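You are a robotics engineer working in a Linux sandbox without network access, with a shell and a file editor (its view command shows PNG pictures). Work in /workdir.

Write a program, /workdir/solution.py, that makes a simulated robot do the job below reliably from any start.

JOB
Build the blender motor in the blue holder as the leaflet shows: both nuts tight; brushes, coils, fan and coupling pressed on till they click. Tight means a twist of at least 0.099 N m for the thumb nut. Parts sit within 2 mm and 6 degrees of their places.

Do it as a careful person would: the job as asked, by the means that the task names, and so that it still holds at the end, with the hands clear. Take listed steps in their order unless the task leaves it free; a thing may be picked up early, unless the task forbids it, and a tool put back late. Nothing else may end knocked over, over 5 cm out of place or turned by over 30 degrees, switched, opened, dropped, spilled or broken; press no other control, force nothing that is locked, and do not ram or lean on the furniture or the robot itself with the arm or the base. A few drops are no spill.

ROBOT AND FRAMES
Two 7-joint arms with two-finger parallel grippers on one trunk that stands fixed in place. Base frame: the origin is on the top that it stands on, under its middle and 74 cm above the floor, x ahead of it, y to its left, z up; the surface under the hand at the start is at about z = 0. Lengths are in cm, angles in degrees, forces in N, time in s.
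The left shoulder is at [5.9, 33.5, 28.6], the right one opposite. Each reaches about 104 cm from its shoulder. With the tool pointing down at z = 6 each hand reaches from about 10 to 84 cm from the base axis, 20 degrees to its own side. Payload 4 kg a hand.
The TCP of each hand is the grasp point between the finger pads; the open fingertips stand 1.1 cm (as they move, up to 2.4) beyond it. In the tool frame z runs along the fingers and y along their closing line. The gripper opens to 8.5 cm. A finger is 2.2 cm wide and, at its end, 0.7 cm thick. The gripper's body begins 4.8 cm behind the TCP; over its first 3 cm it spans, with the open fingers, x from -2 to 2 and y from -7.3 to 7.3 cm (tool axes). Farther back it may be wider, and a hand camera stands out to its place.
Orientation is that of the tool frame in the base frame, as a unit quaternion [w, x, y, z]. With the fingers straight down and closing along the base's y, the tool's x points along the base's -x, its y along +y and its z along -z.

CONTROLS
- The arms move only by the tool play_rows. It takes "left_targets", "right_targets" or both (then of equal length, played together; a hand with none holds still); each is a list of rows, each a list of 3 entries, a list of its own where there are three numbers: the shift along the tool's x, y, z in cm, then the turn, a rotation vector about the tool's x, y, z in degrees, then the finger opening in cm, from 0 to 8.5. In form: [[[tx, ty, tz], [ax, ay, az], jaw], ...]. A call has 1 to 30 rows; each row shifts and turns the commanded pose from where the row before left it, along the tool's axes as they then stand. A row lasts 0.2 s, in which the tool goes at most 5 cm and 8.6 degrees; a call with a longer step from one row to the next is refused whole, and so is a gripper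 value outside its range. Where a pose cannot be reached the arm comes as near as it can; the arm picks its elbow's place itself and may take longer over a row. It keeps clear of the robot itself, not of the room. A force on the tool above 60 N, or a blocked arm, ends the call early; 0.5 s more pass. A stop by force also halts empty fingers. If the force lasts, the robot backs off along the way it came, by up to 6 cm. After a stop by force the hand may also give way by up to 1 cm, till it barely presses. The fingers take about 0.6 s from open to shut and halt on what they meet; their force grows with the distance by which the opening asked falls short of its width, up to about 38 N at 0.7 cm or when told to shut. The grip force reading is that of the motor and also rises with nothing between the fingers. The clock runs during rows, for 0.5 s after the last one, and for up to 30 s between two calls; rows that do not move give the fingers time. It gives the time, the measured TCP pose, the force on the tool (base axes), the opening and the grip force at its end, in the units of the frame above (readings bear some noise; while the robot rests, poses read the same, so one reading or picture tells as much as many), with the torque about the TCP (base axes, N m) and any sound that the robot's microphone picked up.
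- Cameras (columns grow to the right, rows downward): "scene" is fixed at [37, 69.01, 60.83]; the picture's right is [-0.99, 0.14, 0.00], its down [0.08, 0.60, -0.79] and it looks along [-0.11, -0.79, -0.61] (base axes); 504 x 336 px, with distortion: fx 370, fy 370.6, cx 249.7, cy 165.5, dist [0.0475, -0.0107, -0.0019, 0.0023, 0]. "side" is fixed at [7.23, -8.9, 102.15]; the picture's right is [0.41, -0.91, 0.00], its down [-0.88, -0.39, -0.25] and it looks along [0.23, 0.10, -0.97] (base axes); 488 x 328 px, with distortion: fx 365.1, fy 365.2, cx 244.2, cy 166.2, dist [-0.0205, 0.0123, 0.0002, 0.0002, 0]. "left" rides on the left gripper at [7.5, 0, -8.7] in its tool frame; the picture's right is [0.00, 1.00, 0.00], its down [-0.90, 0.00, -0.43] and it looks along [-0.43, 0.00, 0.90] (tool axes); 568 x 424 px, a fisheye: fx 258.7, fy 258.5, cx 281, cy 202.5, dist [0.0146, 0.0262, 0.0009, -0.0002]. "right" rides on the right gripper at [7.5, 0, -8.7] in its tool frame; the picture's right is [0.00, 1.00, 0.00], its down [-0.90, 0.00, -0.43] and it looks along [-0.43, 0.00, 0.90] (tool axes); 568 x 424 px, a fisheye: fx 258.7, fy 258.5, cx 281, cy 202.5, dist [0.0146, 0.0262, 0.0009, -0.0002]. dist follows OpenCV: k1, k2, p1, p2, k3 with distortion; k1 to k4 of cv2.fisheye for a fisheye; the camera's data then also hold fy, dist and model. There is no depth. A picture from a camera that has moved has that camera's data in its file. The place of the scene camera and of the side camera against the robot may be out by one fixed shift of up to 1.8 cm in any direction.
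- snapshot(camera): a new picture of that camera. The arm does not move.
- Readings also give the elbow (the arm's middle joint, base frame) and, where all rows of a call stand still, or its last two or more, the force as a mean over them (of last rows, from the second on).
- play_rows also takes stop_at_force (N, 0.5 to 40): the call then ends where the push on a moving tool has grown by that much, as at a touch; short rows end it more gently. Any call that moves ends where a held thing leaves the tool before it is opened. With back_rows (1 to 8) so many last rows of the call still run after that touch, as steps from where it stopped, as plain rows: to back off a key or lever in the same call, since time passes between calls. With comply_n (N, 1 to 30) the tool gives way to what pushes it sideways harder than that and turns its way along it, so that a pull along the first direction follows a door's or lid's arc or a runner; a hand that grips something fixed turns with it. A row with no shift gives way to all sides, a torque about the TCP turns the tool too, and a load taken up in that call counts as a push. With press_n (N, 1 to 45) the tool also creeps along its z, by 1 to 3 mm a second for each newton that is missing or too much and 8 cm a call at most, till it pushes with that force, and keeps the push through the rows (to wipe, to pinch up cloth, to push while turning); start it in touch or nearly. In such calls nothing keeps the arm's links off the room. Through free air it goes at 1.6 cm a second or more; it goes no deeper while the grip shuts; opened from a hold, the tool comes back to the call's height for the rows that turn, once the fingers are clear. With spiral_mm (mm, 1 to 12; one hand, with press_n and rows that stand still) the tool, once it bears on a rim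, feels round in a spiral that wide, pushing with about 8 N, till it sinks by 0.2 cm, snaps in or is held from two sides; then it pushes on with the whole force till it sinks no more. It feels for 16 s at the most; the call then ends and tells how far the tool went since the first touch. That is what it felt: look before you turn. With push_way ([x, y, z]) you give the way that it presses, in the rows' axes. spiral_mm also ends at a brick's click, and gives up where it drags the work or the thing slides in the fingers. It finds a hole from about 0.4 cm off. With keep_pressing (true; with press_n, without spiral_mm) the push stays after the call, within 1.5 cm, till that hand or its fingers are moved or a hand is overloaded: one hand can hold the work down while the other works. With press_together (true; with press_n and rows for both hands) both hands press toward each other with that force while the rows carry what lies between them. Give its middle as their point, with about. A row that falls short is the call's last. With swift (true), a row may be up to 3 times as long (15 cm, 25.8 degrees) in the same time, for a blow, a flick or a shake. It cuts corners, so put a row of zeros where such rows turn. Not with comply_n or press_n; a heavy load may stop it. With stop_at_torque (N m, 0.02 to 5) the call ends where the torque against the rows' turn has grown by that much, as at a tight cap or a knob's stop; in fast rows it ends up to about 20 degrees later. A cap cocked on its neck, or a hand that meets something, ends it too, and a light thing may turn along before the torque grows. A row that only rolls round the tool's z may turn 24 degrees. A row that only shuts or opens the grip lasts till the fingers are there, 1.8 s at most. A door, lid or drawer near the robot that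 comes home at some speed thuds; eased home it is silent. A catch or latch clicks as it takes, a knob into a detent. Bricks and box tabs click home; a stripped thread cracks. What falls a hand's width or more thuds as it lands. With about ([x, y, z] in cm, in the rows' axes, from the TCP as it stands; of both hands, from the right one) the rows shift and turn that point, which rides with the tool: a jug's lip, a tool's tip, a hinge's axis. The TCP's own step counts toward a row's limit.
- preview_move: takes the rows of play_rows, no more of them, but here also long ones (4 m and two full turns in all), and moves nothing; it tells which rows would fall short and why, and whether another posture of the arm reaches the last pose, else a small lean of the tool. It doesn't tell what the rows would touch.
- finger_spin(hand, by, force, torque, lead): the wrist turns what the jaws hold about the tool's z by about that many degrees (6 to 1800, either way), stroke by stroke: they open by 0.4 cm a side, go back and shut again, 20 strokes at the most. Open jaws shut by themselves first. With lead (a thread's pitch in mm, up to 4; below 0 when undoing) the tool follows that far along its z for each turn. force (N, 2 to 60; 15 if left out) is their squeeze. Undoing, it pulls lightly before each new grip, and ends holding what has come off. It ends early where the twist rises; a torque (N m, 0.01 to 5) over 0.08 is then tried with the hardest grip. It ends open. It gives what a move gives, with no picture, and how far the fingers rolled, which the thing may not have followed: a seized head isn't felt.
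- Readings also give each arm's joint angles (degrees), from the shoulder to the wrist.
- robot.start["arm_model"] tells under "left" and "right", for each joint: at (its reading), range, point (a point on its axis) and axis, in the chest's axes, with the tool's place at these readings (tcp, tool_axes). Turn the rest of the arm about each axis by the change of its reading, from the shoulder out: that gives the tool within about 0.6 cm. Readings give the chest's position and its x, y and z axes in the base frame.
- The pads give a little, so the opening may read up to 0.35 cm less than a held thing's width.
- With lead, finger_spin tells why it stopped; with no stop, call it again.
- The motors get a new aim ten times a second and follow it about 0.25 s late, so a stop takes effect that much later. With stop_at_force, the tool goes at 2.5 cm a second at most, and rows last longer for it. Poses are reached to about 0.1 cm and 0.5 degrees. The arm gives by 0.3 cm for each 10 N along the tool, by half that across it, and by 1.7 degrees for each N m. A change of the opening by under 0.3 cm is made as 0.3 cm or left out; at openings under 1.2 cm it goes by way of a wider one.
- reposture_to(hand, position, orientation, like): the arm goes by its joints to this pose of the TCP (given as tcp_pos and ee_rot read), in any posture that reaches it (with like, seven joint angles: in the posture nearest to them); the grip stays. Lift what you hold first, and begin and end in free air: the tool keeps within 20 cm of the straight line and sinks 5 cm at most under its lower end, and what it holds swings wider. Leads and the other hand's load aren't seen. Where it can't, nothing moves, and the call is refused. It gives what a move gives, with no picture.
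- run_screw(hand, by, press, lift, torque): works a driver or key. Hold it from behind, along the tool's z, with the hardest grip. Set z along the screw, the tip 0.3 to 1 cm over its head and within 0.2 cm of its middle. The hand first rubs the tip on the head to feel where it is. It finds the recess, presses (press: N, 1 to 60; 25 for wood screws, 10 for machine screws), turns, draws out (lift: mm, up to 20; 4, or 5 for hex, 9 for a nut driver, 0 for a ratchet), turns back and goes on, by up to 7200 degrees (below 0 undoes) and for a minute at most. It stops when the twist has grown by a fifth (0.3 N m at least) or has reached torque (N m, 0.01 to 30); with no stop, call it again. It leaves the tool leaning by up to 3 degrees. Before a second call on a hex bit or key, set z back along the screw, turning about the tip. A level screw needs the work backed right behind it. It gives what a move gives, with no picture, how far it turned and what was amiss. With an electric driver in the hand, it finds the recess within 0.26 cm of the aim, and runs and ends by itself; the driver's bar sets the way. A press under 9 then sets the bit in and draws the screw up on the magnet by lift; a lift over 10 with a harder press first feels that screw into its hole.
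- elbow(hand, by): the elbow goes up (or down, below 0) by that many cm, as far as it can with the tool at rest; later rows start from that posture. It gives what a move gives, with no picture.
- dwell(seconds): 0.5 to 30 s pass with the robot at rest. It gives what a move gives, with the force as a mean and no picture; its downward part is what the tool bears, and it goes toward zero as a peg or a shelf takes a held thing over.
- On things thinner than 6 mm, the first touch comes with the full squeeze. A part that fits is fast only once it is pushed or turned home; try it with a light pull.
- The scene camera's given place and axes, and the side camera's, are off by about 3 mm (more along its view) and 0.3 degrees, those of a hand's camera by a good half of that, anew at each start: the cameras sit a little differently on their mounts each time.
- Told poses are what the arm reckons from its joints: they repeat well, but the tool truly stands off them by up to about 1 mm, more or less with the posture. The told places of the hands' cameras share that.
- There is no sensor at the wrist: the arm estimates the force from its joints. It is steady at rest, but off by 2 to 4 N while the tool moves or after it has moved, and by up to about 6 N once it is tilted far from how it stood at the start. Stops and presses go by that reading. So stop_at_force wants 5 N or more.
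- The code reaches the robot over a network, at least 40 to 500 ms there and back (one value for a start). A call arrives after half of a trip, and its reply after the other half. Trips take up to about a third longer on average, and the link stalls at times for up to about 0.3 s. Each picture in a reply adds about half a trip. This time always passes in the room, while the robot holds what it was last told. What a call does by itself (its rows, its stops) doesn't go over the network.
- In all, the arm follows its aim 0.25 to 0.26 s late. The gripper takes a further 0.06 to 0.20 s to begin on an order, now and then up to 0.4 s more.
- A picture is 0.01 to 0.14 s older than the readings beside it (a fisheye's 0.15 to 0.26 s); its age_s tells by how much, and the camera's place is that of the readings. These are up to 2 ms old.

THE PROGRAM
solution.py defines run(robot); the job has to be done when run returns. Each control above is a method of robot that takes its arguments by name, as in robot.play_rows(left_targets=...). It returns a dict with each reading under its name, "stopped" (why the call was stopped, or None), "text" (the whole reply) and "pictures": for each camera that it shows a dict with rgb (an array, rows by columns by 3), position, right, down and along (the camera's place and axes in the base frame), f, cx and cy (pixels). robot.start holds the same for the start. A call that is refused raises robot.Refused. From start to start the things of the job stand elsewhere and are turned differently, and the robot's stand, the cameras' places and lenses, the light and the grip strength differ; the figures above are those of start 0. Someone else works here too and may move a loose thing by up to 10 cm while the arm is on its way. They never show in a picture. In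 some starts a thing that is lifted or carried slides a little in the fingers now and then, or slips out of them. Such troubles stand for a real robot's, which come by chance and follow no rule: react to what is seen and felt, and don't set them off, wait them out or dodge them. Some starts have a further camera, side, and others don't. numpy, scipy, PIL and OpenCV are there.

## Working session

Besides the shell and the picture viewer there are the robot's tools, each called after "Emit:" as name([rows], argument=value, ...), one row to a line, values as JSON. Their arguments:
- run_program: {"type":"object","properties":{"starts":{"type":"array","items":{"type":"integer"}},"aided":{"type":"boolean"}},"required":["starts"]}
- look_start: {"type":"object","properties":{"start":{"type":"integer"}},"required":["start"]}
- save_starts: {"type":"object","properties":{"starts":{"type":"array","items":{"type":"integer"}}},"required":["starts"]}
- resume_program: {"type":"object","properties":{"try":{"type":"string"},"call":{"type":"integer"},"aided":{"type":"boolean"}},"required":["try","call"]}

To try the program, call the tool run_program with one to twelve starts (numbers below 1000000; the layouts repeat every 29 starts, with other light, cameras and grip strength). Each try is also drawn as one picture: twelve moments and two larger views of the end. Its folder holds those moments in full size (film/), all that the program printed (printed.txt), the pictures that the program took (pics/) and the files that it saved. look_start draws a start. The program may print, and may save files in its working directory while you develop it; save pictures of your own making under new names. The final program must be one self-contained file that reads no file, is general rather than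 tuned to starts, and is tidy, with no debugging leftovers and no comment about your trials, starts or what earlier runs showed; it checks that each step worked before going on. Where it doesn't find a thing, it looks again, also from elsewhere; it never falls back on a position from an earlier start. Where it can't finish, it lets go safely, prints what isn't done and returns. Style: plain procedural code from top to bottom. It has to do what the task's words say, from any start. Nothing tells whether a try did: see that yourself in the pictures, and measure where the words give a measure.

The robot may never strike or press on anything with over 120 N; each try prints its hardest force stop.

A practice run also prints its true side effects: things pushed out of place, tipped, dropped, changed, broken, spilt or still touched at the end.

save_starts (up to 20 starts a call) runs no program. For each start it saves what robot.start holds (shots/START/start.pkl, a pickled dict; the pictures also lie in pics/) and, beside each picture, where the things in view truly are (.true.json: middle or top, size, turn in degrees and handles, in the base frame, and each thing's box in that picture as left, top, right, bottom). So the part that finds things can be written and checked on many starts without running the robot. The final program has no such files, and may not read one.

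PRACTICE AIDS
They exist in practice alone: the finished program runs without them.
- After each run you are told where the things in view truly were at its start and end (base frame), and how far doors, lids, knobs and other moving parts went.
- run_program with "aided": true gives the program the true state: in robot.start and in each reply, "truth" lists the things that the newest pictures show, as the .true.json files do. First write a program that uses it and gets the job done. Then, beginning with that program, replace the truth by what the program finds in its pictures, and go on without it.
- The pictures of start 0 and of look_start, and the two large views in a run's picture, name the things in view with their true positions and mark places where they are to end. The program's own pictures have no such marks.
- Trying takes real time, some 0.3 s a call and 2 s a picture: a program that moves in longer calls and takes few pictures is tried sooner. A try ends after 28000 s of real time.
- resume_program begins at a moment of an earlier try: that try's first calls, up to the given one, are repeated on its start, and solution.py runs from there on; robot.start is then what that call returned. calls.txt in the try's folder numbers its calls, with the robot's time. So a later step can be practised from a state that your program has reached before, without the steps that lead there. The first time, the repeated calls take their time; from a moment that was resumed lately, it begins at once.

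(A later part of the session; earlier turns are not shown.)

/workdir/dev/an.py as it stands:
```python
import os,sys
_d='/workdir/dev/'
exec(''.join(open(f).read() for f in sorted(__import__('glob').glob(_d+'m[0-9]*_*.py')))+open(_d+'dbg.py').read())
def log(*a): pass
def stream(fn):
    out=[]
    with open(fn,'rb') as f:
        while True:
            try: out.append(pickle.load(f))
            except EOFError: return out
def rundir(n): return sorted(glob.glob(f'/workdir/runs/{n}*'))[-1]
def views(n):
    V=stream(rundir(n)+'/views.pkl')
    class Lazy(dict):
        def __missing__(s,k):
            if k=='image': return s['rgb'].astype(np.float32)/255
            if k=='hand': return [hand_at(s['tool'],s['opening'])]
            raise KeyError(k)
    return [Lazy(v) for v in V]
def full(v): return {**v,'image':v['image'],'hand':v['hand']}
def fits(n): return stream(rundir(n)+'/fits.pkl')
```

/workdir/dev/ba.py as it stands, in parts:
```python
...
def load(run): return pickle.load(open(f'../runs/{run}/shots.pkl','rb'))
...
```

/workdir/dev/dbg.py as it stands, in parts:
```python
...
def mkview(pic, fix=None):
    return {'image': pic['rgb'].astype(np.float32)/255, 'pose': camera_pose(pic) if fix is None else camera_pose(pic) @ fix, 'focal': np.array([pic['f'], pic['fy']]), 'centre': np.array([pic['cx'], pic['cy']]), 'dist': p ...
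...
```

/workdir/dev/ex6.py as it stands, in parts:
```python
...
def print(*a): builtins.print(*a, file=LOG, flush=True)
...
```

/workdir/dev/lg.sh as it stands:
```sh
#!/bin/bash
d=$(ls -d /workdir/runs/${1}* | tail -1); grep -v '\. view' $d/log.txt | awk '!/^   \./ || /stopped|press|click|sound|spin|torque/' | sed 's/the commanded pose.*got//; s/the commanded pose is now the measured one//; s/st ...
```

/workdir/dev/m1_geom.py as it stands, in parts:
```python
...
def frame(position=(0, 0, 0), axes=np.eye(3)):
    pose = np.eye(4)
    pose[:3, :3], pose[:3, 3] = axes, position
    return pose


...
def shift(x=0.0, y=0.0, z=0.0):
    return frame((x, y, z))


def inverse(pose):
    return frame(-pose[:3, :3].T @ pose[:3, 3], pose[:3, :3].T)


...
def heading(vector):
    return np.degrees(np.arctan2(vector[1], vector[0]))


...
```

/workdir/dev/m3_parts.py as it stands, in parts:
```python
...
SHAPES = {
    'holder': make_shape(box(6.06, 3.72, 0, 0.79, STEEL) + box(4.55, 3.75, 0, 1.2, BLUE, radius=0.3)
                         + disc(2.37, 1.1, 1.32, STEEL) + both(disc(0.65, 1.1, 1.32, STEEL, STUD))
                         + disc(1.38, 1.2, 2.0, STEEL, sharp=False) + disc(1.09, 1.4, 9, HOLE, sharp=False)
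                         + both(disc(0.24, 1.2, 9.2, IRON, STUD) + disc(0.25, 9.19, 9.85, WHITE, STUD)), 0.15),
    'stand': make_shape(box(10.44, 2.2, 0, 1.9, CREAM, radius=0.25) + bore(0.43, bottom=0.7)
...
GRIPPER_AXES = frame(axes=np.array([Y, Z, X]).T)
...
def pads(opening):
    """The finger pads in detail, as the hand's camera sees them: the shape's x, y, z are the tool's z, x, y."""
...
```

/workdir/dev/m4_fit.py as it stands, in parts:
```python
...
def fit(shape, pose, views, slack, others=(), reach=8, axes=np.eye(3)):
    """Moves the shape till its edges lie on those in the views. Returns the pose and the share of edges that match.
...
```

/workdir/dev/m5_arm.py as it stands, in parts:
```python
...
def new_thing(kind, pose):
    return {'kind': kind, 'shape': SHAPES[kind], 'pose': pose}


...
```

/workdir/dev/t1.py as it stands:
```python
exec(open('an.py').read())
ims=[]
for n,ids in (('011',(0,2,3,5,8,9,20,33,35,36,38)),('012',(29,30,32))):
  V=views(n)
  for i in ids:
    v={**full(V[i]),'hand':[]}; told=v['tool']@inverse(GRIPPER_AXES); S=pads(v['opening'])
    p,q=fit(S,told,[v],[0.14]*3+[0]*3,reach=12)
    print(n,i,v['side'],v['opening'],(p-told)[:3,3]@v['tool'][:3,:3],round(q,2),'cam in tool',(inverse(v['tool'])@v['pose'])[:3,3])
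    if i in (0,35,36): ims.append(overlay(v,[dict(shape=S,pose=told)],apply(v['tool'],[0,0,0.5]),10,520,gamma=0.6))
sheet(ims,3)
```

View /workdir/runs/012_start11/film.png

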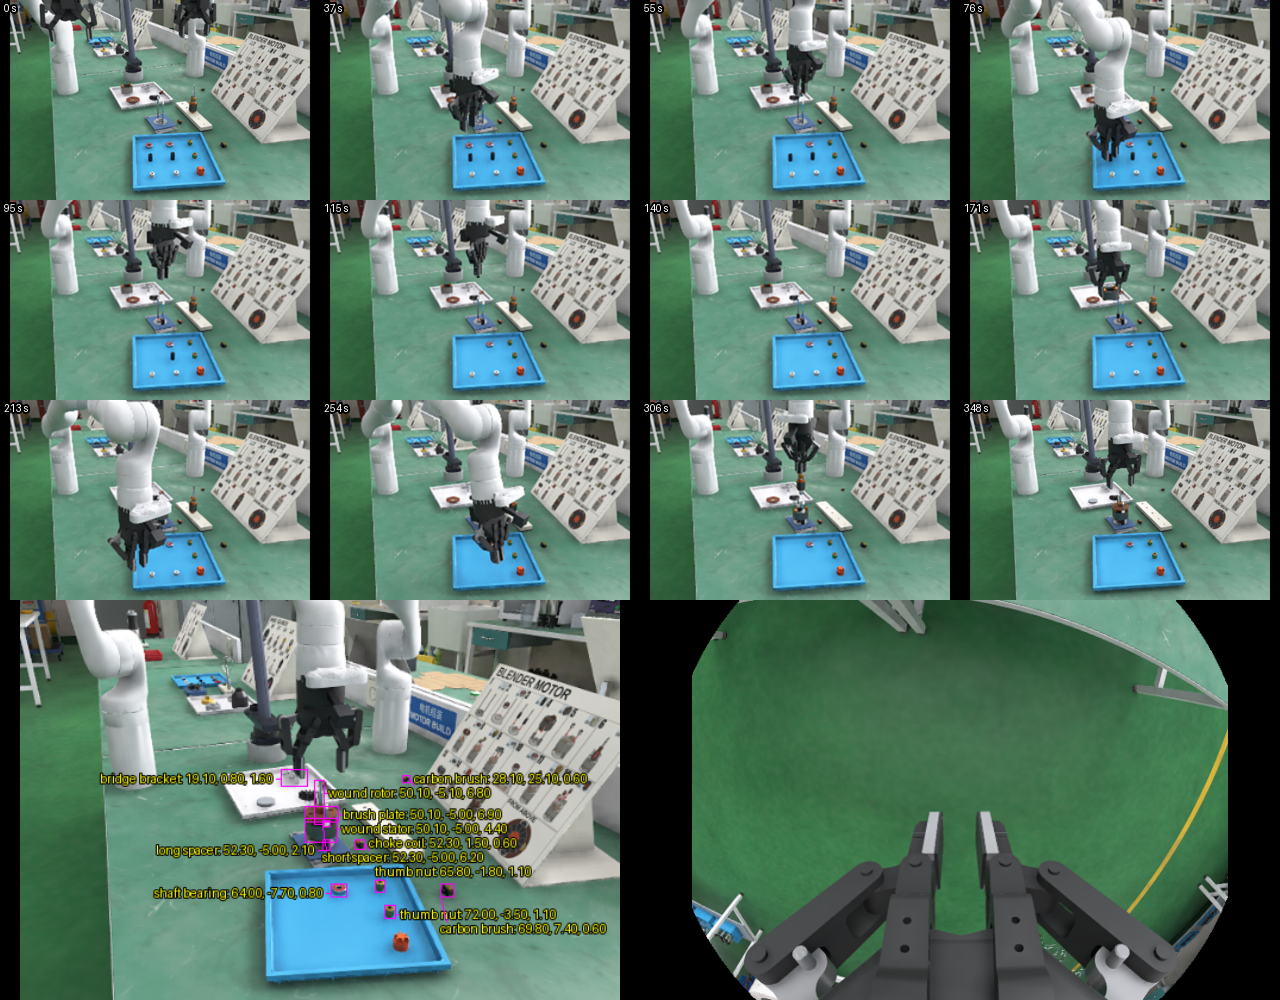

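View /tmp/leaf0.png

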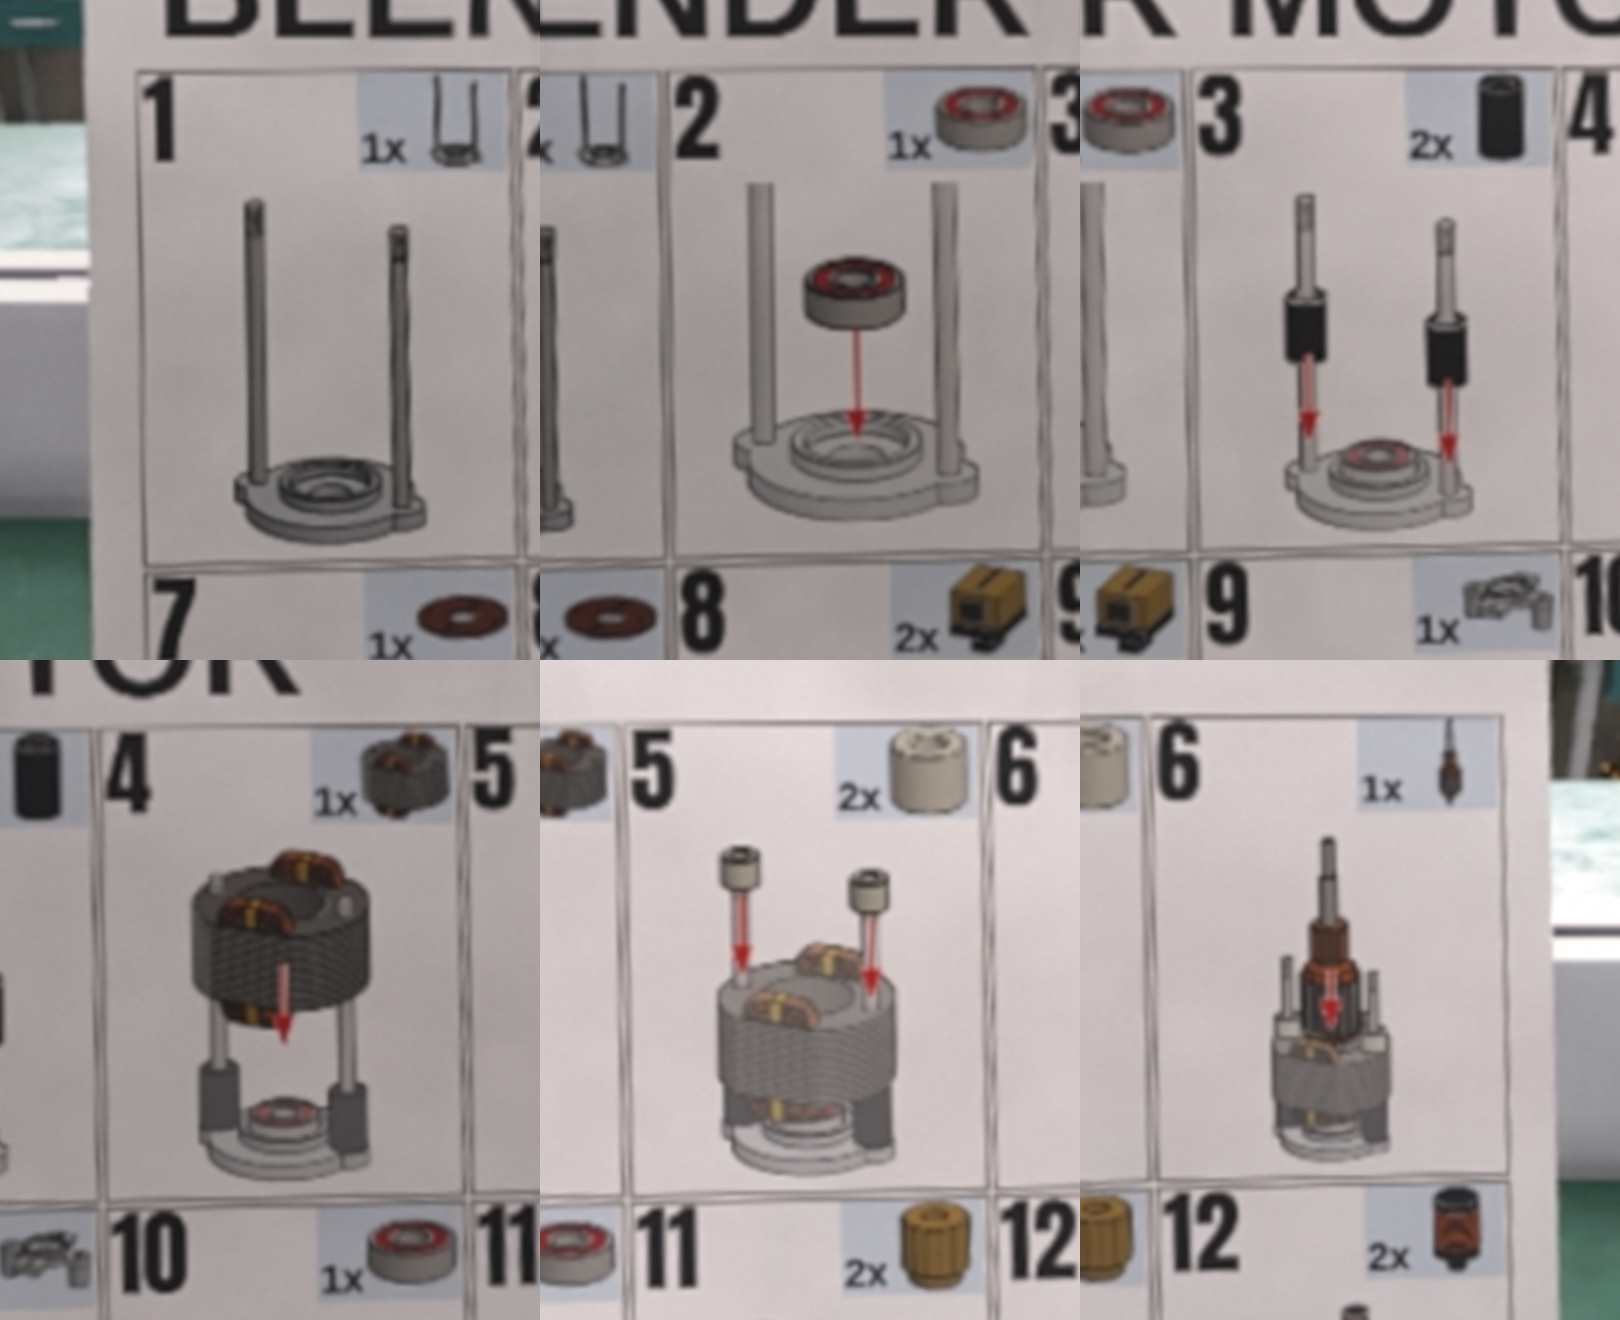

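```bash
cd /workdir/dev; python3 t1.py; ./lg.sh 012 | head -80
```

```text
011 0 left 7.03 [-0.236 -0.131  0.407] 0.8 cam in tool [ 7.563 -0.072 -8.689]
011 2 left 3.04 [-0.245 -0.144  0.362] 0.8 cam in tool [ 7.562 -0.081 -8.689]
011 3 right 7.0 [0.013 0.123 0.306] 0.71 cam in tool [ 7.538  0.002 -8.742]
011 5 right 3.0 [0.031 0.113 0.242] 0.72 cam in tool [ 7.528  0.    -8.742]
011 8 right 3.0 [-0.021 -0.044 -0.017] 0.76 cam in tool [ 7.487 -0.163 -9.013]
011 9 right 2.21 [ 0.022 -0.135 -0.082] 0.55 cam in tool [ 7.5   -0.167 -9.043]
011 20 right 1.2 [ 0.044 -0.142 -0.173] 0.48 cam in tool [ 7.471 -0.171 -9.045]
011 33 left 5.64 [0.005 0.12  0.016] 0.79 cam in tool [ 7.805  0.176 -9.088]
011 35 left 5.64 [-0.007  0.166  0.02 ] 0.73 cam in tool [ 7.795  0.216 -9.068]
011 36 left 4.8 [-0.063  0.16   0.091] 0.56 cam in tool [ 7.805  0.206 -9.068]
011 38 left 4.8 [-0.028  0.156  0.076] 0.62 cam in tool [ 7.828  0.228 -9.097]
012 29 left 6.65 [ 0.004  0.14  -0.009] 0.81 cam in tool [ 7.786  0.202 -9.124]
012 30 left 5.69 [-0.157  0.132  0.246] 0.69 cam in tool [ 7.786  0.192 -9.064]
012 32 left 5.69 [-0.127  0.171  0.219] 0.67 cam in tool [ 7.812  0.247 -9.09 ]
plan short spacer ('right', array([0.9 , 0.  , 0.  , 0.87]), 'yaws', 14, 30)
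fit short spacer [0, 1] [ 74.74 -17.22   0.41] moved [-0.06  0.08  0.01] [-0.  0. -0.] q 0.688
fit short spacer [0, 1, 2] [ 74.75 -17.22   0.45] moved [ 0.01 -0.01  0.04] [-0. -0.  0.] q 0.643
in hand [ 0.02 -0.02  2.51] planned [0.   0.   2.52]
in hand 3 [-0.02 -0.06  2.51] moved [-0.04 -0.04 -0.  ] [-0.01 -0.04 -0.  ] q 0.424
in hand 5 [ 0.02 -0.05  2.51] moved [0.04 0.01 0.  ] [-0.01 -0.03 -0.  ] q 0.533
fit holder [4, 5] [50.04 -4.97  0.09] moved [-0.16  0.15  0.03] [-0.15 -0.02  0.14] q 0.578
left [-0.03 -0.04 -0.01]
fit short spacer [8] [52.38 -4.88  6.15] moved [ 0.09  0.08 -0.04] [-0.01 -0.05 -0.01] q 0.776
truth [('wound stator', [50.1, -5.0, 4.4], [2.3, 6.5], 0), ('shaft bearing', [50.0, -5.0, 1.5], [1.1, 1.9], 0), ('long spacer', [52.3, -5.0, 2.1], [1.1, 3.1], 0), ('short spacer', [52.3, -5.0, 6.2], [5.7, 6.7], 0), ('long spacer',
plan short spacer ('right', array([ 4.26, 12.  ,  0.4 ,  0.73]), 'yaws', 29, 45)
fit short spacer [9, 10] [ 76.46 -11.27   0.43] moved [-0.04  0.03  0.03] [-0.  0.  0.] q 0.71
fit short spacer [9, 10, 11] [ 76.48 -11.28   0.48] moved [ 0.02 -0.01  0.05] [-0. -0.  0.] q 0.654
in hand [-0.45  0.03  2.61] planned [-0.5   0.    2.64]
in hand 12 [-0.44 -0.04  2.62] moved [ 0.01 -0.07  0.  ] [ 0.    0.02 -0.  ] q 0.501
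in hand 14 [-0.41 -0.08  2.62] moved [ 0.04 -0.04  0.  ] [-0.01 -0.07  0.  ] q 0.668
fit holder [13, 14] [49.99 -4.98  0.11] moved [-0.05 -0.01  0.02] [0.11 0.   0.07] q 0.713
left [ 0.01 -0.02 -0.02]
fit short spacer [17] [47.82 -4.96  6.19] moved [ 0.07  0.05 -0.02] [-0.02 -0.05 -0.  ] q 0.612
truth [('wound stator', [50.1, -5.0, 4.4], [2.3, 6.5], 0), ('shaft bearing', [50.0, -5.0, 1.5], [1.1, 1.9], 0), ('long spacer', [52.3, -5.0, 2.1], [1.1, 3.1], 0), ('short spacer', [52.3, -5.0, 6.2], [5.7, 6.7], 0), ('long spacer',
plan rotor ('left', array([0.1, 0. , 0. , 1. ]), 'yaws', -32, -45)
fit rotor [18, 19] [49.82  7.73  0.7 ] moved [ 0.12 -0.17 -0.  ] [-0.  0.  0.] q 0.66
fit rotor [18, 19, 20] [49.83  7.71  0.77] moved [ 0.01 -0.02  0.07] [-0.  0.  0.] q 0.644
in hand [ 0.02  0.05 10.02] planned [ 0.    0.   10.06]
in hand 21 [-0.    0.07 10.02] moved [-0.02  0.03 -0.  ] [-0.21 -0.15  0.  ] q 0.607
in hand 23 [ 0.05  0.07 10.02] moved [ 0.06 -0.01 -0.  ] [-0.19  0.04  0.  ] q 0.58
fit holder [22, 23] [50.18 -5.22  0.14] moved [ 0.2  -0.24  0.03] [ 0.02 -0.09 -0.15] q 0.725
left [-0.    0.03  0.02]
fit rotor [26] [50.28 -5.3   1.01] moved [ 0.1  -0.08 -0.03] [ 0.21  0.07 -0.02] q 0.621
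truth [('wound stator', [50.1, -5.0, 4.4], [2.3, 6.5], 0), ('wound rotor', [50.0, -5.1, 6.8], [0.8, 12.8], 0), ('shaft bearing', [50.1, -5.1, 1.5], [1.1, 1.9], 0), ('long spacer', [52.3, -5.0, 2.1], [1.1, 3.1], 0), ('short spacer'
plan plate ('left', array([0.26, 0.  , 0.  , 1.  ]), 'yaws', -1, 0)
fit plate [27, 28] [29.05 -8.94  1.18] moved [ 0.05 -0.14  0.08] [0.   0.   0.68] q 0.806
fit plate [27, 28, 29] [29.05 -8.93  1.19] moved [-0.    0.01  0.01] [ 0.    0.   -0.08] q 0.786
in hand [-0.04 -0.    1.65] planned [0.   0.   1.66]
in hand 30 [-0.03  0.13  1.66] moved [0.01 0.13 0.01] [ 0.18  0.39 -0.07] q 0.754
in hand 32 [-0.02  0.17  1.66] moved [0.01 0.04 0.  ] [ 0.13 -0.06 -0.09] q 0.773
fit holder [31, 32] [50.25 -5.12  0.04] moved [ 0.07  0.1  -0.1 ] [ 0.01 -0.01  0.03] q 0.615
left [-0.1  -0.04  0.03]
fit plate [35] [50.19 -5.13  6.91] moved [-0.05  0.01 -0.24] [-0.07  0.3   0.13] q 0.689
truth [('wound stator', [50.1, -5.0, 4.4], [2.3, 6.5], 0), ('wound rotor', [50.1, -5.1, 6.8], [0.8, 12.8], 0), ('brush plate', [50.1, -5.0, 6.9], [6.7, 7.1], 0), ('shaft bearing', [50.1, -5.1, 1.5], [1.1, 1.9], 0), ('long spacer',
```

```bash
cd /workdir/dev; cat > t2.py <<'E'
exec(open('an.py').read())
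W=pickle.load(open('../runs/011_start11/world123.pkl','rb'))
print(W['mount']['left'][:3,3],W['mount']['right'][:3,3])
NOM=frame([7.5,0,-8.7],np.array([[0,1,0],[-0.9,0,-0.43],[-0.43,0,0.9]]).T); NOM[:3,:3]=Rotation.from_matrix(NOM[:3,:3]).as_matrix()
for n in ('011','012'):
  for v in views(n):
    raw=v['pose']@inverse(W['mount'][v['side']]) if (n=='012' or v['id']>5) else v['pose']
    c=inverse(v['tool'])@raw
    print(n,v['id'],v['side'][0],c[:3,3]-NOM[:3,3],np.degrees(Rotation.from_matrix(c[:3,:3]@NOM[:3,:3].T).as_rotvec()),v['tool'][:3,3].round(1),round(heading(v['tool'][:3,0])))
print({k:v for k,v in W['reading'].items() if k not in('text','pictures','truth')})
E
python3 t2.py | awk 'NR<=14 || NR%2==0'; cat ../runs/012_start11/pics/*left.json 2>/dev/null | head -30
```

```text
[ 0.135 -0.044 -0.456] [-0.118  0.137 -0.214]
011 0 l [ 0.063 -0.072  0.011] [ 0.055 -0.026 -0.094] [12.  65.9 42. ] -100
011 1 l [ 0.073 -0.073  0.001] [ 0.053 -0.021 -0.096] [12.  65.9 42. ] -100
011 2 l [ 0.062 -0.081  0.011] [ 0.053 -0.019 -0.098] [12.  65.9 42. ] -100
011 3 r [ 0.038  0.002 -0.042] [-0.052  0.084  0.041] [ 12.  -66.   42.1] 100
011 4 r [ 0.038  0.002 -0.052] [-0.05   0.085  0.045] [ 12. -66.  42.] 100
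011 5 r [ 0.028  0.    -0.042] [-0.048  0.088  0.048] [ 12. -66.  42.] 100
011 6 r [ 0.014 -0.089 -0.087] [-0.108  0.025 -0.024] [ 64.2 -17.2   7.6] 29
011 7 r [-0.013 -0.051 -0.071] [-0.032  0.087 -0.046] [ 62.3 -13.7   7.6] 29
011 8 r [ 0.018 -0.045 -0.061] [-0.008  0.065 -0.05 ] [ 62.2 -13.6   3.2] 29
011 9 r [ 0.031 -0.049 -0.091] [-0.007  0.07  -0.023] [ 62.2 -13.6   7.2] 29
011 10 r [-0.005 -0.074 -0.078] [0.12  0.069 0.022] [51.  -8.9 13.8] 15
011 11 r [ 0.031 -0.062 -0.076] [-0.005  0.043 -0.003] [50.  -5.1 13.8] 15
011 12 r [-0.015 -0.059 -0.119] [-0.049  0.147  0.01 ] [50.  -5.   4.7] 15
011 14 r [ 0.013 -0.095 -0.074] [-0.015  0.043 -0.007] [50.  -5.  13.9] 15
011 16 r [-0.005 -0.04  -0.092] [0.038 0.118 0.004] [ 68.6 -15.5   8.2] 14
011 18 r [-0.032 -0.056 -0.102] [0.065 0.117 0.009] [ 68.5 -15.4   7.7] 14
011 20 r [ 0.002 -0.053 -0.093] [ 0.018  0.042 -0.004] [52.4 -5.  14.2] 30
011 22 r [ 0.052 -0.059 -0.053] [0.009 0.03  0.013] [52.3 -5.   5.3] 30
011 24 r [-0.001 -0.068 -0.062] [-0.008  0.117 -0.096] [ 72.3 -13.    8.2] 29
011 26 r [ 0.049 -0.075 -0.112] [-0.031  0.094 -0.096] [70.2 -9.5  3.7] 29
011 28 r [ 0.049 -0.049 -0.085] [0.055 0.009 0.064] [50.7 -7.8 14.2] 46
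011 30 r [ 0.048 -0.049 -0.025] [0.064 0.012 0.051] [47.7 -5.   5.4] 46
011 32 r [ 0.066 -0.049 -0.068] [-0.063  0.084  0.058] [47.7 -5.  14.3] 46
011 34 l [ 0.06   0.079 -0.005] [-0.001  0.058 -0.047] [19.  -8.7  8.2] -1
011 36 l [0.068 0.072 0.025] [-0.032  0.005 -0.082] [19.  -8.8  7.7] 0
011 38 l [ 0.092  0.093 -0.004] [ 0.057  0.103 -0.001] [50.  -4.8 13.6] 0
011 40 l [0.056 0.065 0.   ] [ 0.029  0.104 -0.058] [50.2 -5.   6.1] -1
012 0 r [ 0.026 -0.045 -0.055] [-0.044  0.012  0.004] [ 75.8 -21.2   7.4] 14
012 2 r [ 0.012 -0.062 -0.087] [0.043 0.037 0.008] [ 74.7 -17.2   2.9] 14
012 4 r [-0.003 -0.064 -0.077] [0.012 0.097 0.011] [54.5 -8.6 13.4] 30
012 6 r [ 0.024 -0.032 -0.094] [ 0.051  0.078 -0.008] [52.3 -5.   8.7] 30
012 8 r [ 0.042 -0.065 -0.08 ] [ 0.066  0.048 -0.091] [52.3 -5.1 13.5] 30
012 10 r [-0.013 -0.046 -0.041] [ 0.043  0.085 -0.008] [ 75.6 -11.8   7.6] 29
012 12 r [ 0.051 -0.026 -0.069] [0.043 0.083 0.007] [ 76.4 -11.3   7.1] 29
012 14 r [ 0.091 -0.043 -0.075] [-0.055  0.047  0.06 ] [47.7 -5.1 13.6] 46
012 16 r [ 0.052 -0.075 -0.104] [-0.038  0.048 -0.072] [47.7 -5.2  8.8] 45
012 18 l [ 0.112 -0.003 -0.04 ] [-0.001  0.112 -0.02 ] [47.6  4.5 15.2] -32
012 20 l [0.07  0.023 0.   ] [ 0.01   0.125 -0.035] [49.8  7.7 10.8] -32
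012 22 l [0.074 0.014 0.014] [0.01  0.091 0.012] [47.2 -7.8 21.2] -45
012 24 l [ 0.123 -0.007  0.014] [ 0.031  0.112 -0.   ] [50.2 -5.1 11.1] -45
012 26 l [0.124 0.027 0.016] [0.001 0.004 0.058] [50.2 -5.1 21.3] -45
012 28 l [ 0.08   0.104 -0.005] [-0.011  0.012  0.003] [29.  -8.8  7.2] -1
012 30 l [0.051 0.057 0.03 ] [-0.04   0.121  0.022] [29.  -8.9  6.8] 0
012 32 l [0.077 0.111 0.003] [0.059 0.134 0.009] [50.2 -5.1 15.9] 0
012 34 l [0.067 0.101 0.004] [ 0.063  0.144 -0.009] [50.2 -5.   8.9] 0
{'stopped': None, 'clock': 201.1, 'left_tcp_pos': [50.22, -4.95, 13.62], 'left_ee_rot': [0.0, 1.0, -0.005, 0.006], 'left_ft_force': [0.7, 0.7, -1.5], 'left_ft_torque': [-0.07, 0.13, -0.17], 'left_gripper_width': 5.44, 'left_finger_force': 0.0, 'left_joint angles': [38.3, 45.2, -4.9, 70.9, 4.4, 63.5, -43.1], 'left_elbow': [29.7, 14.99, 58.31], 'right_tcp_pos': [12.02, -65.97, 42.02], 'right_ee_rot': [0.002, 0.643, 0.766, 0.001], 'right_ft_force': [0.5, 1.2, 1.1], 'right_ft_torque': [-0.07, 0.06, 0.06], 'right_gripper_width': 1.84, 'right_finger_force': 0.0, 'right_joint angles': [29.4, -23.4, 78.5, 84.4, 23.1, 99.4, 152.2], 'right_elbow': [-7.61, -41.8, 67.4], "left joints allow a turn about the tool's z of": [250.0, -170.0], 'chest position': [-0.01, 0.02, 28.58], 'chest axes': [[1.0, 0.0, 0.0], [0.0, 1.0, 0.0], [0.0, 0.0, 1.0]]}
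{"position": [56.94, -4.88, 22.76], "right": [0.0069, -0.9999, 0.0085], "down": [-0.9188, -0.003, 0.3949], "along": [-0.3948, -0.0105, -0.9187], "f": 258.7, "cx": 281.0, "cy": 202.5, "fy": 258.5, "dist": [0.0146, 0.0262, 0.0009, -0.0002], "model": "fisheye", "age_s": 0.19}{"position": [54.0, 0.45, 23.97], "right": [-0.5266, -0.8501, -0.0025], "down": [-0.7688, 0.475, 0.4281], "along": [-0.3628, 0.2273, -0.9038], "f": 258.7, "cx": 281.0, "cy": 202.5, "fy": 258.5, "dist": [0.0146, 0.0262, 0.0009, -0.0002], "model": "fisheye", "age_s": 0.202}{"position": [56.08, 3.87, 23.95], "right": [-0.5266, -0.8501, -0.0022], "down": [-0.7689, 0.4751, 0.4278], "along": [-0.3627, 0.227, -0.9038], "f": 258.7, "cx": 281.0, "cy": 202.5, "fy": 258.5, "dist": [0.0146, 0.0262, 0.0009, -0.0002], "model": "fisheye", "age_s": 0.202}{"position": [56.19, 3.72, 19.47], "right": [-0.5264, -0.8503, -0.0026], "down": [-0.7691, 0.4748, 0.4279], "along": [-0.3625, 0.2273, -0.9038], "f": 258.7, "cx": 281.0, "cy": 202.5, "fy": 258.5, "dist": [0.0146, 0.0262, 0.0009, -0.0002], "model": "fisheye", "age_s": 0.216}{"position": [56.25, 3.68, 23.47], "right": [-0.5263, -0.8503, -0.0023], "down": [-0.769, 0.4747, 0.4282], "along": [-0.3631, 0.2272, -0.9037], "f": 258.7, "cx": 281.0, "cy": 202.5, "fy": 258.5, "dist": [0.0146, 0.0262, 0.0009, -0.0002], "model": "fisheye", "age_s": 0.209}{"position": [52.61, -13.15, 29.93], "right": [-0.7018, -0.7124, -0.002], "down": [-0.6436, 0.6329, 0.4303], "along": [-0.3053, 0.3034, -0.9027], "f": 258.7, "cx": 281.0, "cy": 202.5, "fy": 258.5, "dist": [0.0146, 0.0262, 0.0009, -0.0002], "model": "fisheye", "age_s": 0.204}{"position": [55.36, -10.28, 29.89], "right": [-0.7019, -0.7123, -0.0021], "down": [-0.6437, 0.633, 0.43], "along": [-0.3049, 0.3032, -0.9029], "f": 258.7, "cx":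 281.0, "cy": 202.5, "fy": 258.5, "dist": [0.0146, 0.0262, 0.0009, -0.0002], "model": "fisheye", "age_s": 0.214}{"position": [55.61, -10.49, 19.76], "right": [-0.7016, -0.7125, -0.0024], "down": [-0.644, 0.6328, 0.43], "along": [-0.3049, 0.3033, -0.9028], "f": 258.7, "cx": 281.0, "cy": 202.5, "fy": 258.5, "dist": [0.0146, 0.0262, 0.0009, -0.0002], "model": "fisheye", "age_s": 0.217}{"position": [55.6, -10.47, 19.75], "right": [-0.7017, -0.7125, 0.0027], "down": [-0.643, 0.6349, 0.4283], "along": [-0.3068, 0.2988, -0.9036], "f": 258.7, "cx": 281.0, "cy": 202.5, "fy": 258.5, "dist": [0.0146, 0.0262, 0.0009, -0.0002], "model": "fisheye", "age_s": 0.216}{"position": [55.63, -10.47, 29.98], "right": [-0.7024, -0.7118, 0.0029], "down": [-0.6424, 0.6357, 0.428], "along": [-0.3065, 0.2987, -0.9038], "f": 258.7, "cx": 281.0, "cy": 202.5, "fy": 258.5, "dist": [0.0146, 0.0262, 0.0009, -0.0002], "model": "fisheye", "age_s": 0.21}{"position": [36.48, -13.04, 15.94], "right": [-0.0144, -0.9999, -0.0006], "down": [-0.903, 0.0128, 0.4293], "along": [-0.4292, 0.0066, -0.9031], "f": 258.7, "cx": 281.0, "cy": 202.5, "fy": 258.5, "dist": [0.0146, 0.0262, 0.0009, -0.0002], "model": "fisheye", "age_s": 0.209}{"position": [36.61, -9.0, 15.95], "right": [-0.014, -0.9999, 0.0002], "down": [-0.9032, 0.0128, 0.4291], "along": [-0.4291, 0.0059, -0.9033], "f": 258.7, "cx": 281.0, "cy": 202.5, "fy": 258.5, "dist": [0.0146, 0.0262, 0.0009, -0.0002], "model": "fisheye", "age_s": 0.201}{"position": [36.62, -9.06, 11.6], "right": [-0.0062, -1.0, -0.0014], "down": [-0.9033, 0.005, 0.4291], "along": [-0.4291, 0.0039, -0.9033], "f": 258.7, "cx": 281.0, "cy": 202.5, "fy": 258.5, "dist": [0.0146, 0.0262, 0.0009, -0.0002], "model": "fisheye", "age_s": 0.209}{"position": [36.59, -9.05, 15.47], "right": [-0.0064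, -1.0, -0.0013], "down": [-0.9032, 0.0052, 0.4292], "along": [-0.4292, 0.0039, -0.9032], "f": 258.7, "cx": 281.0, "cy": 202.5, "fy": 258.5, "dist": [0.0146, 0.0262, 0.0009, -0.0002], "model": "fisheye", "age_s": 0.216}{"position": [57.85, -9.2, 24.53], "right": [0.0075, -0.9999, -0.0091], "down": [-0.9006, -0.0107, 0.4345], "along": [-0.4346, 0.0049, -0.9006], "f": 258.7, "cx": 281.0, "cy": 202.5, "fy": 258.5, "dist": [0.0146, 0.0262, 0.0009, -0.0002], "model": "fisheye", "age_s": 0.186}{"position": [57.83, -5.21, 24.57], "right": [0.0078, -0.9999, -0.009], "down": [-0.9007, -0.011, 0.4344], "along": [-0.4344, 0.0048, -0.9007], "f": 258.7, "cx": 281.0, "cy": 202.5, "fy": 258.5, "dist": [0.0146, 0.0262, 0.0009, -0.0002], "model": "fisheye", "age_s": 0.185}{"position": [57.79, -5.13, 17.5], "right": [0.0081, -0.9999, -0.0092], "down": [-0.9008, -0.0113, 0.4343], "along": [-0.4343, 0.0048, -0.9008], "f": 258.7, "cx": 281.0, "cy": 202.5, "fy": 258.5, "dist": [0.0146, 0.0262, 0.0009, -0.0002], "model": "fisheye", "age_s": 0.21}{"position": [57.79, -5.13, 17.51], "right": [0.0081, -0.9999, -0.0091], "down": [-0.9008, -0.0113, 0.4342], "along": [-0.4343, 0.0047, -0.9008], "f": 258.7, "cx": 281.0, "cy": 202.5, "fy": 258.5, "dist": [0.0146, 0.0262, 0.0009, -0.0002], "model": "fisheye", "age_s": 0.209}{"position": [57.83, -5.15, 24.51], "right": [0.0079, -0.9999, -0.0089], "down": [-0.9007, -0.0109, 0.4344], "along": [-0.4345, 0.0046, -0.9007], "f": 258.7, "cx": 281.0, "cy": 202.5, "fy": 258.5, "dist": [0.0146, 0.0262, 0.0009, -0.0002], "model": "fisheye", "age_s": 0.202}
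```

```bash
cd /workdir/dev; cat > t3.py <<'E'
exec(open('an.py').read())
NOM=frame([7.5,0,-8.7],np.array([[0,1,0],[-0.9,0,-0.43],[-0.43,0,0.9]]).T); NOM[:3,:3]=Rotation.from_matrix(NOM[:3,:3]).as_matrix()
R=[]
for s in range(29):
    d=pickle.load(open(f'../shots/{s}/start.pkl','rb'))
    for h in ('left','right'):
        v=mkview(d['pictures'][h]); T=frame(d[h+'_tcp_pos'],Rotation.from_quat(np.roll(d[h+'_ee_rot'],-1)).as_matrix())
        c=inverse(T)@v['pose']; v['pose']=T@NOM
        told=T@inverse(GRIPPER_AXES); p,q=fit(pads(8.5),told,[v],[0.14]*3+[0]*3,reach=12)
        R.append(np.r_[c[:3,3]-NOM[:3,3],np.degrees(Rotation.from_matrix(c[:3,:3]@NOM[:3,:3].T).as_rotvec()),(p-told)[:3,3]@T[:3,:3],q,d[h+'_gripper_width']])
        if s in (11,0,1,2): print(s,h,R[-1])
R=np.array(R); print(R.mean(0)); print(R.std(0)); print(np.corrcoef(R[:,[0,1,2,6,7,8]].T))
for v in views('011')[:6]:
    v={**full(v),'hand':[]}; v['pose']=v['tool']@NOM; told=v['tool']@inverse(GRIPPER_AXES); p,q=fit(pads(v['opening']),told,[v],[0.14]*3+[0]*3,reach=12)
    print(v['side'],v['opening'],(p-told)[:3,3]@v['tool'][:3,:3],q)
E
python3 t3.py
```

```text
0 left [ 0.007  0.1   -0.005 -0.073  0.013  0.017  0.01   0.111  0.183  0.83   8.51 ]
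0 right [ 0.02  -0.04  -0.06  -0.043  0.064 -0.025  0.005 -0.054  0.002  0.828  8.51 ]
1 left [ 0.08   0.087  0.03   0.021  0.051 -0.038  0.12   0.016  0.052  0.811  8.51 ]
1 right [-0.02  -0.05  -0.1   -0.046  0.095  0.014  0.126 -0.085  0.202  0.832  8.51 ]
2 left [ 0.03  -0.1    0.01   0.005 -0.045 -0.035 -0.041  0.173  0.215  0.759  8.52 ]
2 right [-0.04   0.03  -0.06  -0.045 -0.013 -0.077 -0.044 -0.081 -0.021  0.853  8.52 ]
11 left [-0.082 -0.093  0.035 -0.04  -0.043  0.023 -0.281 -0.064  0.379  0.761  8.52 ]
11 right [ 0.06   0.055 -0.1   -0.022 -0.    -0.02  -0.039  0.123  0.363  0.724  8.52 ]
[ 0.01  -0.    -0.038  0.     0.036 -0.005  0.036 -0.022  0.097  0.801  8.517]
[0.05  0.053 0.043 0.057 0.06  0.067 0.132 0.086 0.184 0.058 0.009]
[[ 1.     0.354  0.096 -0.043 -0.049 -0.22 ]
 [ 0.354  1.    -0.071  0.128 -0.002 -0.127]
 [ 0.096 -0.071  1.     0.023  0.378 -0.053]
 [-0.043  0.128  0.023  1.     0.181 -0.433]
 [-0.049 -0.002  0.378  0.181  1.     0.058]
 [-0.22  -0.127 -0.053 -0.433  0.058  1.   ]]
left 7.03 [-0.297 -0.064  0.112] 0.6090234627000559
left 5.04 [-0.306 -0.066  0.396] 0.8060968344714171
left 3.04 [-0.303 -0.067  0.352] 0.7994986570584882
right 7.0 [-0.036  0.119  0.34 ] 0.7079532567436593
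right 4.99 [-0.019  0.115  0.296] 0.729683918884954
right 3.0 [-0.01   0.111  0.272] 0.7198857042850926
```

```bash
cd /workdir/dev; cat > t4.py <<'E'
exec(open('an.py').read())
NOM=frame([7.51,0,-8.74],np.array([[0,1,0],[-0.9,0,-0.43],[-0.43,0,0.9]]).T); NOM[:3,:3]=Rotation.from_matrix(NOM[:3,:3]).as_matrix()
W=pickle.load(open('../runs/011_start11/world123.pkl','rb'))
V=[full(v) for v in views('011') if v['side']=='right' and np.hypot(*(v['tool'][:2,3]-[50,-5]))<6]
H=shift(50.05,-5,0.05)
H,q=fit(SHAPES['holder'],H,V,[0.1]*3+[0.3]*3); print(H[:3,3],q)
R=[]
for v in V:
    raw=v['pose']@inverse(W['mount']['right']); d=raw[:3,3]-(v['tool']@NOM)[:3,3]
    others=[new_thing(k,p) for k,p in v['things'] if k!='holder']
    p,q=fit(SHAPES['holder'],H,[v],[0.1,0.1,0.1,0,0,0],others,4)
    R.append(np.r_[d,(p-H)[:3,3],q]); print(v['id'],R[-1],v['tool'][:3,3])
R=np.array(R); print(R.std(0)); print([np.polyfit(R[:,i],R[:,3+i],1)[0] for i in range(3)])
E
python3 t4.py
```

```text
[49.986 -4.96   0.032] 0.5870565307420441
10 [-0.033  0.068  0.038  0.008  0.005  0.045  0.72 ] [51.02 -8.93 13.79]
11 [0.004 0.065 0.036 0.025 0.011 0.065 0.748] [49.98 -5.08 13.75]
12 [-0.04   0.05   0.079 -0.025 -0.005 -0.016  0.629] [50.   -5.01  4.73]
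13 [-0.04   0.05   0.079 -0.024 -0.009 -0.031  0.617] [50.   -5.01  4.72]
14 [-0.023  0.092  0.034  0.015  0.044  0.06   0.774] [50.   -5.01 13.92]
19 [-0.003  0.072  0.062  0.065 -0.019  0.087  0.709] [54.28 -8.5  14.15]
20 [-0.033  0.042  0.052  0.044  0.006  0.087  0.758] [52.37 -4.97 14.25]
21 [ 0.007  0.062  0.022  0.067  0.01  -0.005  0.634] [52.27 -5.04  5.29]
22 [ 0.007  0.072  0.012  0.07   0.015 -0.02   0.641] [52.27 -5.04  5.32]
23 [-0.023  0.072  0.042  0.024  0.015  0.059  0.698] [52.29 -5.03 14.25]
28 [-0.008  0.062  0.045  0.021 -0.023  0.073  0.767] [50.66 -7.83 14.21]
29 [ 0.022  0.032  0.025  0.023 -0.037 -0.004  0.681] [47.85 -5.04 14.23]
30 [-0.008  0.062 -0.015 -0.033  0.077  0.072  0.468] [47.7  -5.02  5.35]
31 [-0.008  0.062 -0.005 -0.036  0.06   0.016  0.497] [47.7  -5.02  5.33]
32 [ 0.005  0.074  0.029 -0.008  0.063  0.061  0.639] [47.72 -4.98 14.31]
[0.019 0.014 0.026 0.035 0.032 0.04  0.088]
[np.float64(0.7262322038437721), np.float64(1.117121130612149), np.float64(-0.13986427497420753)]
```

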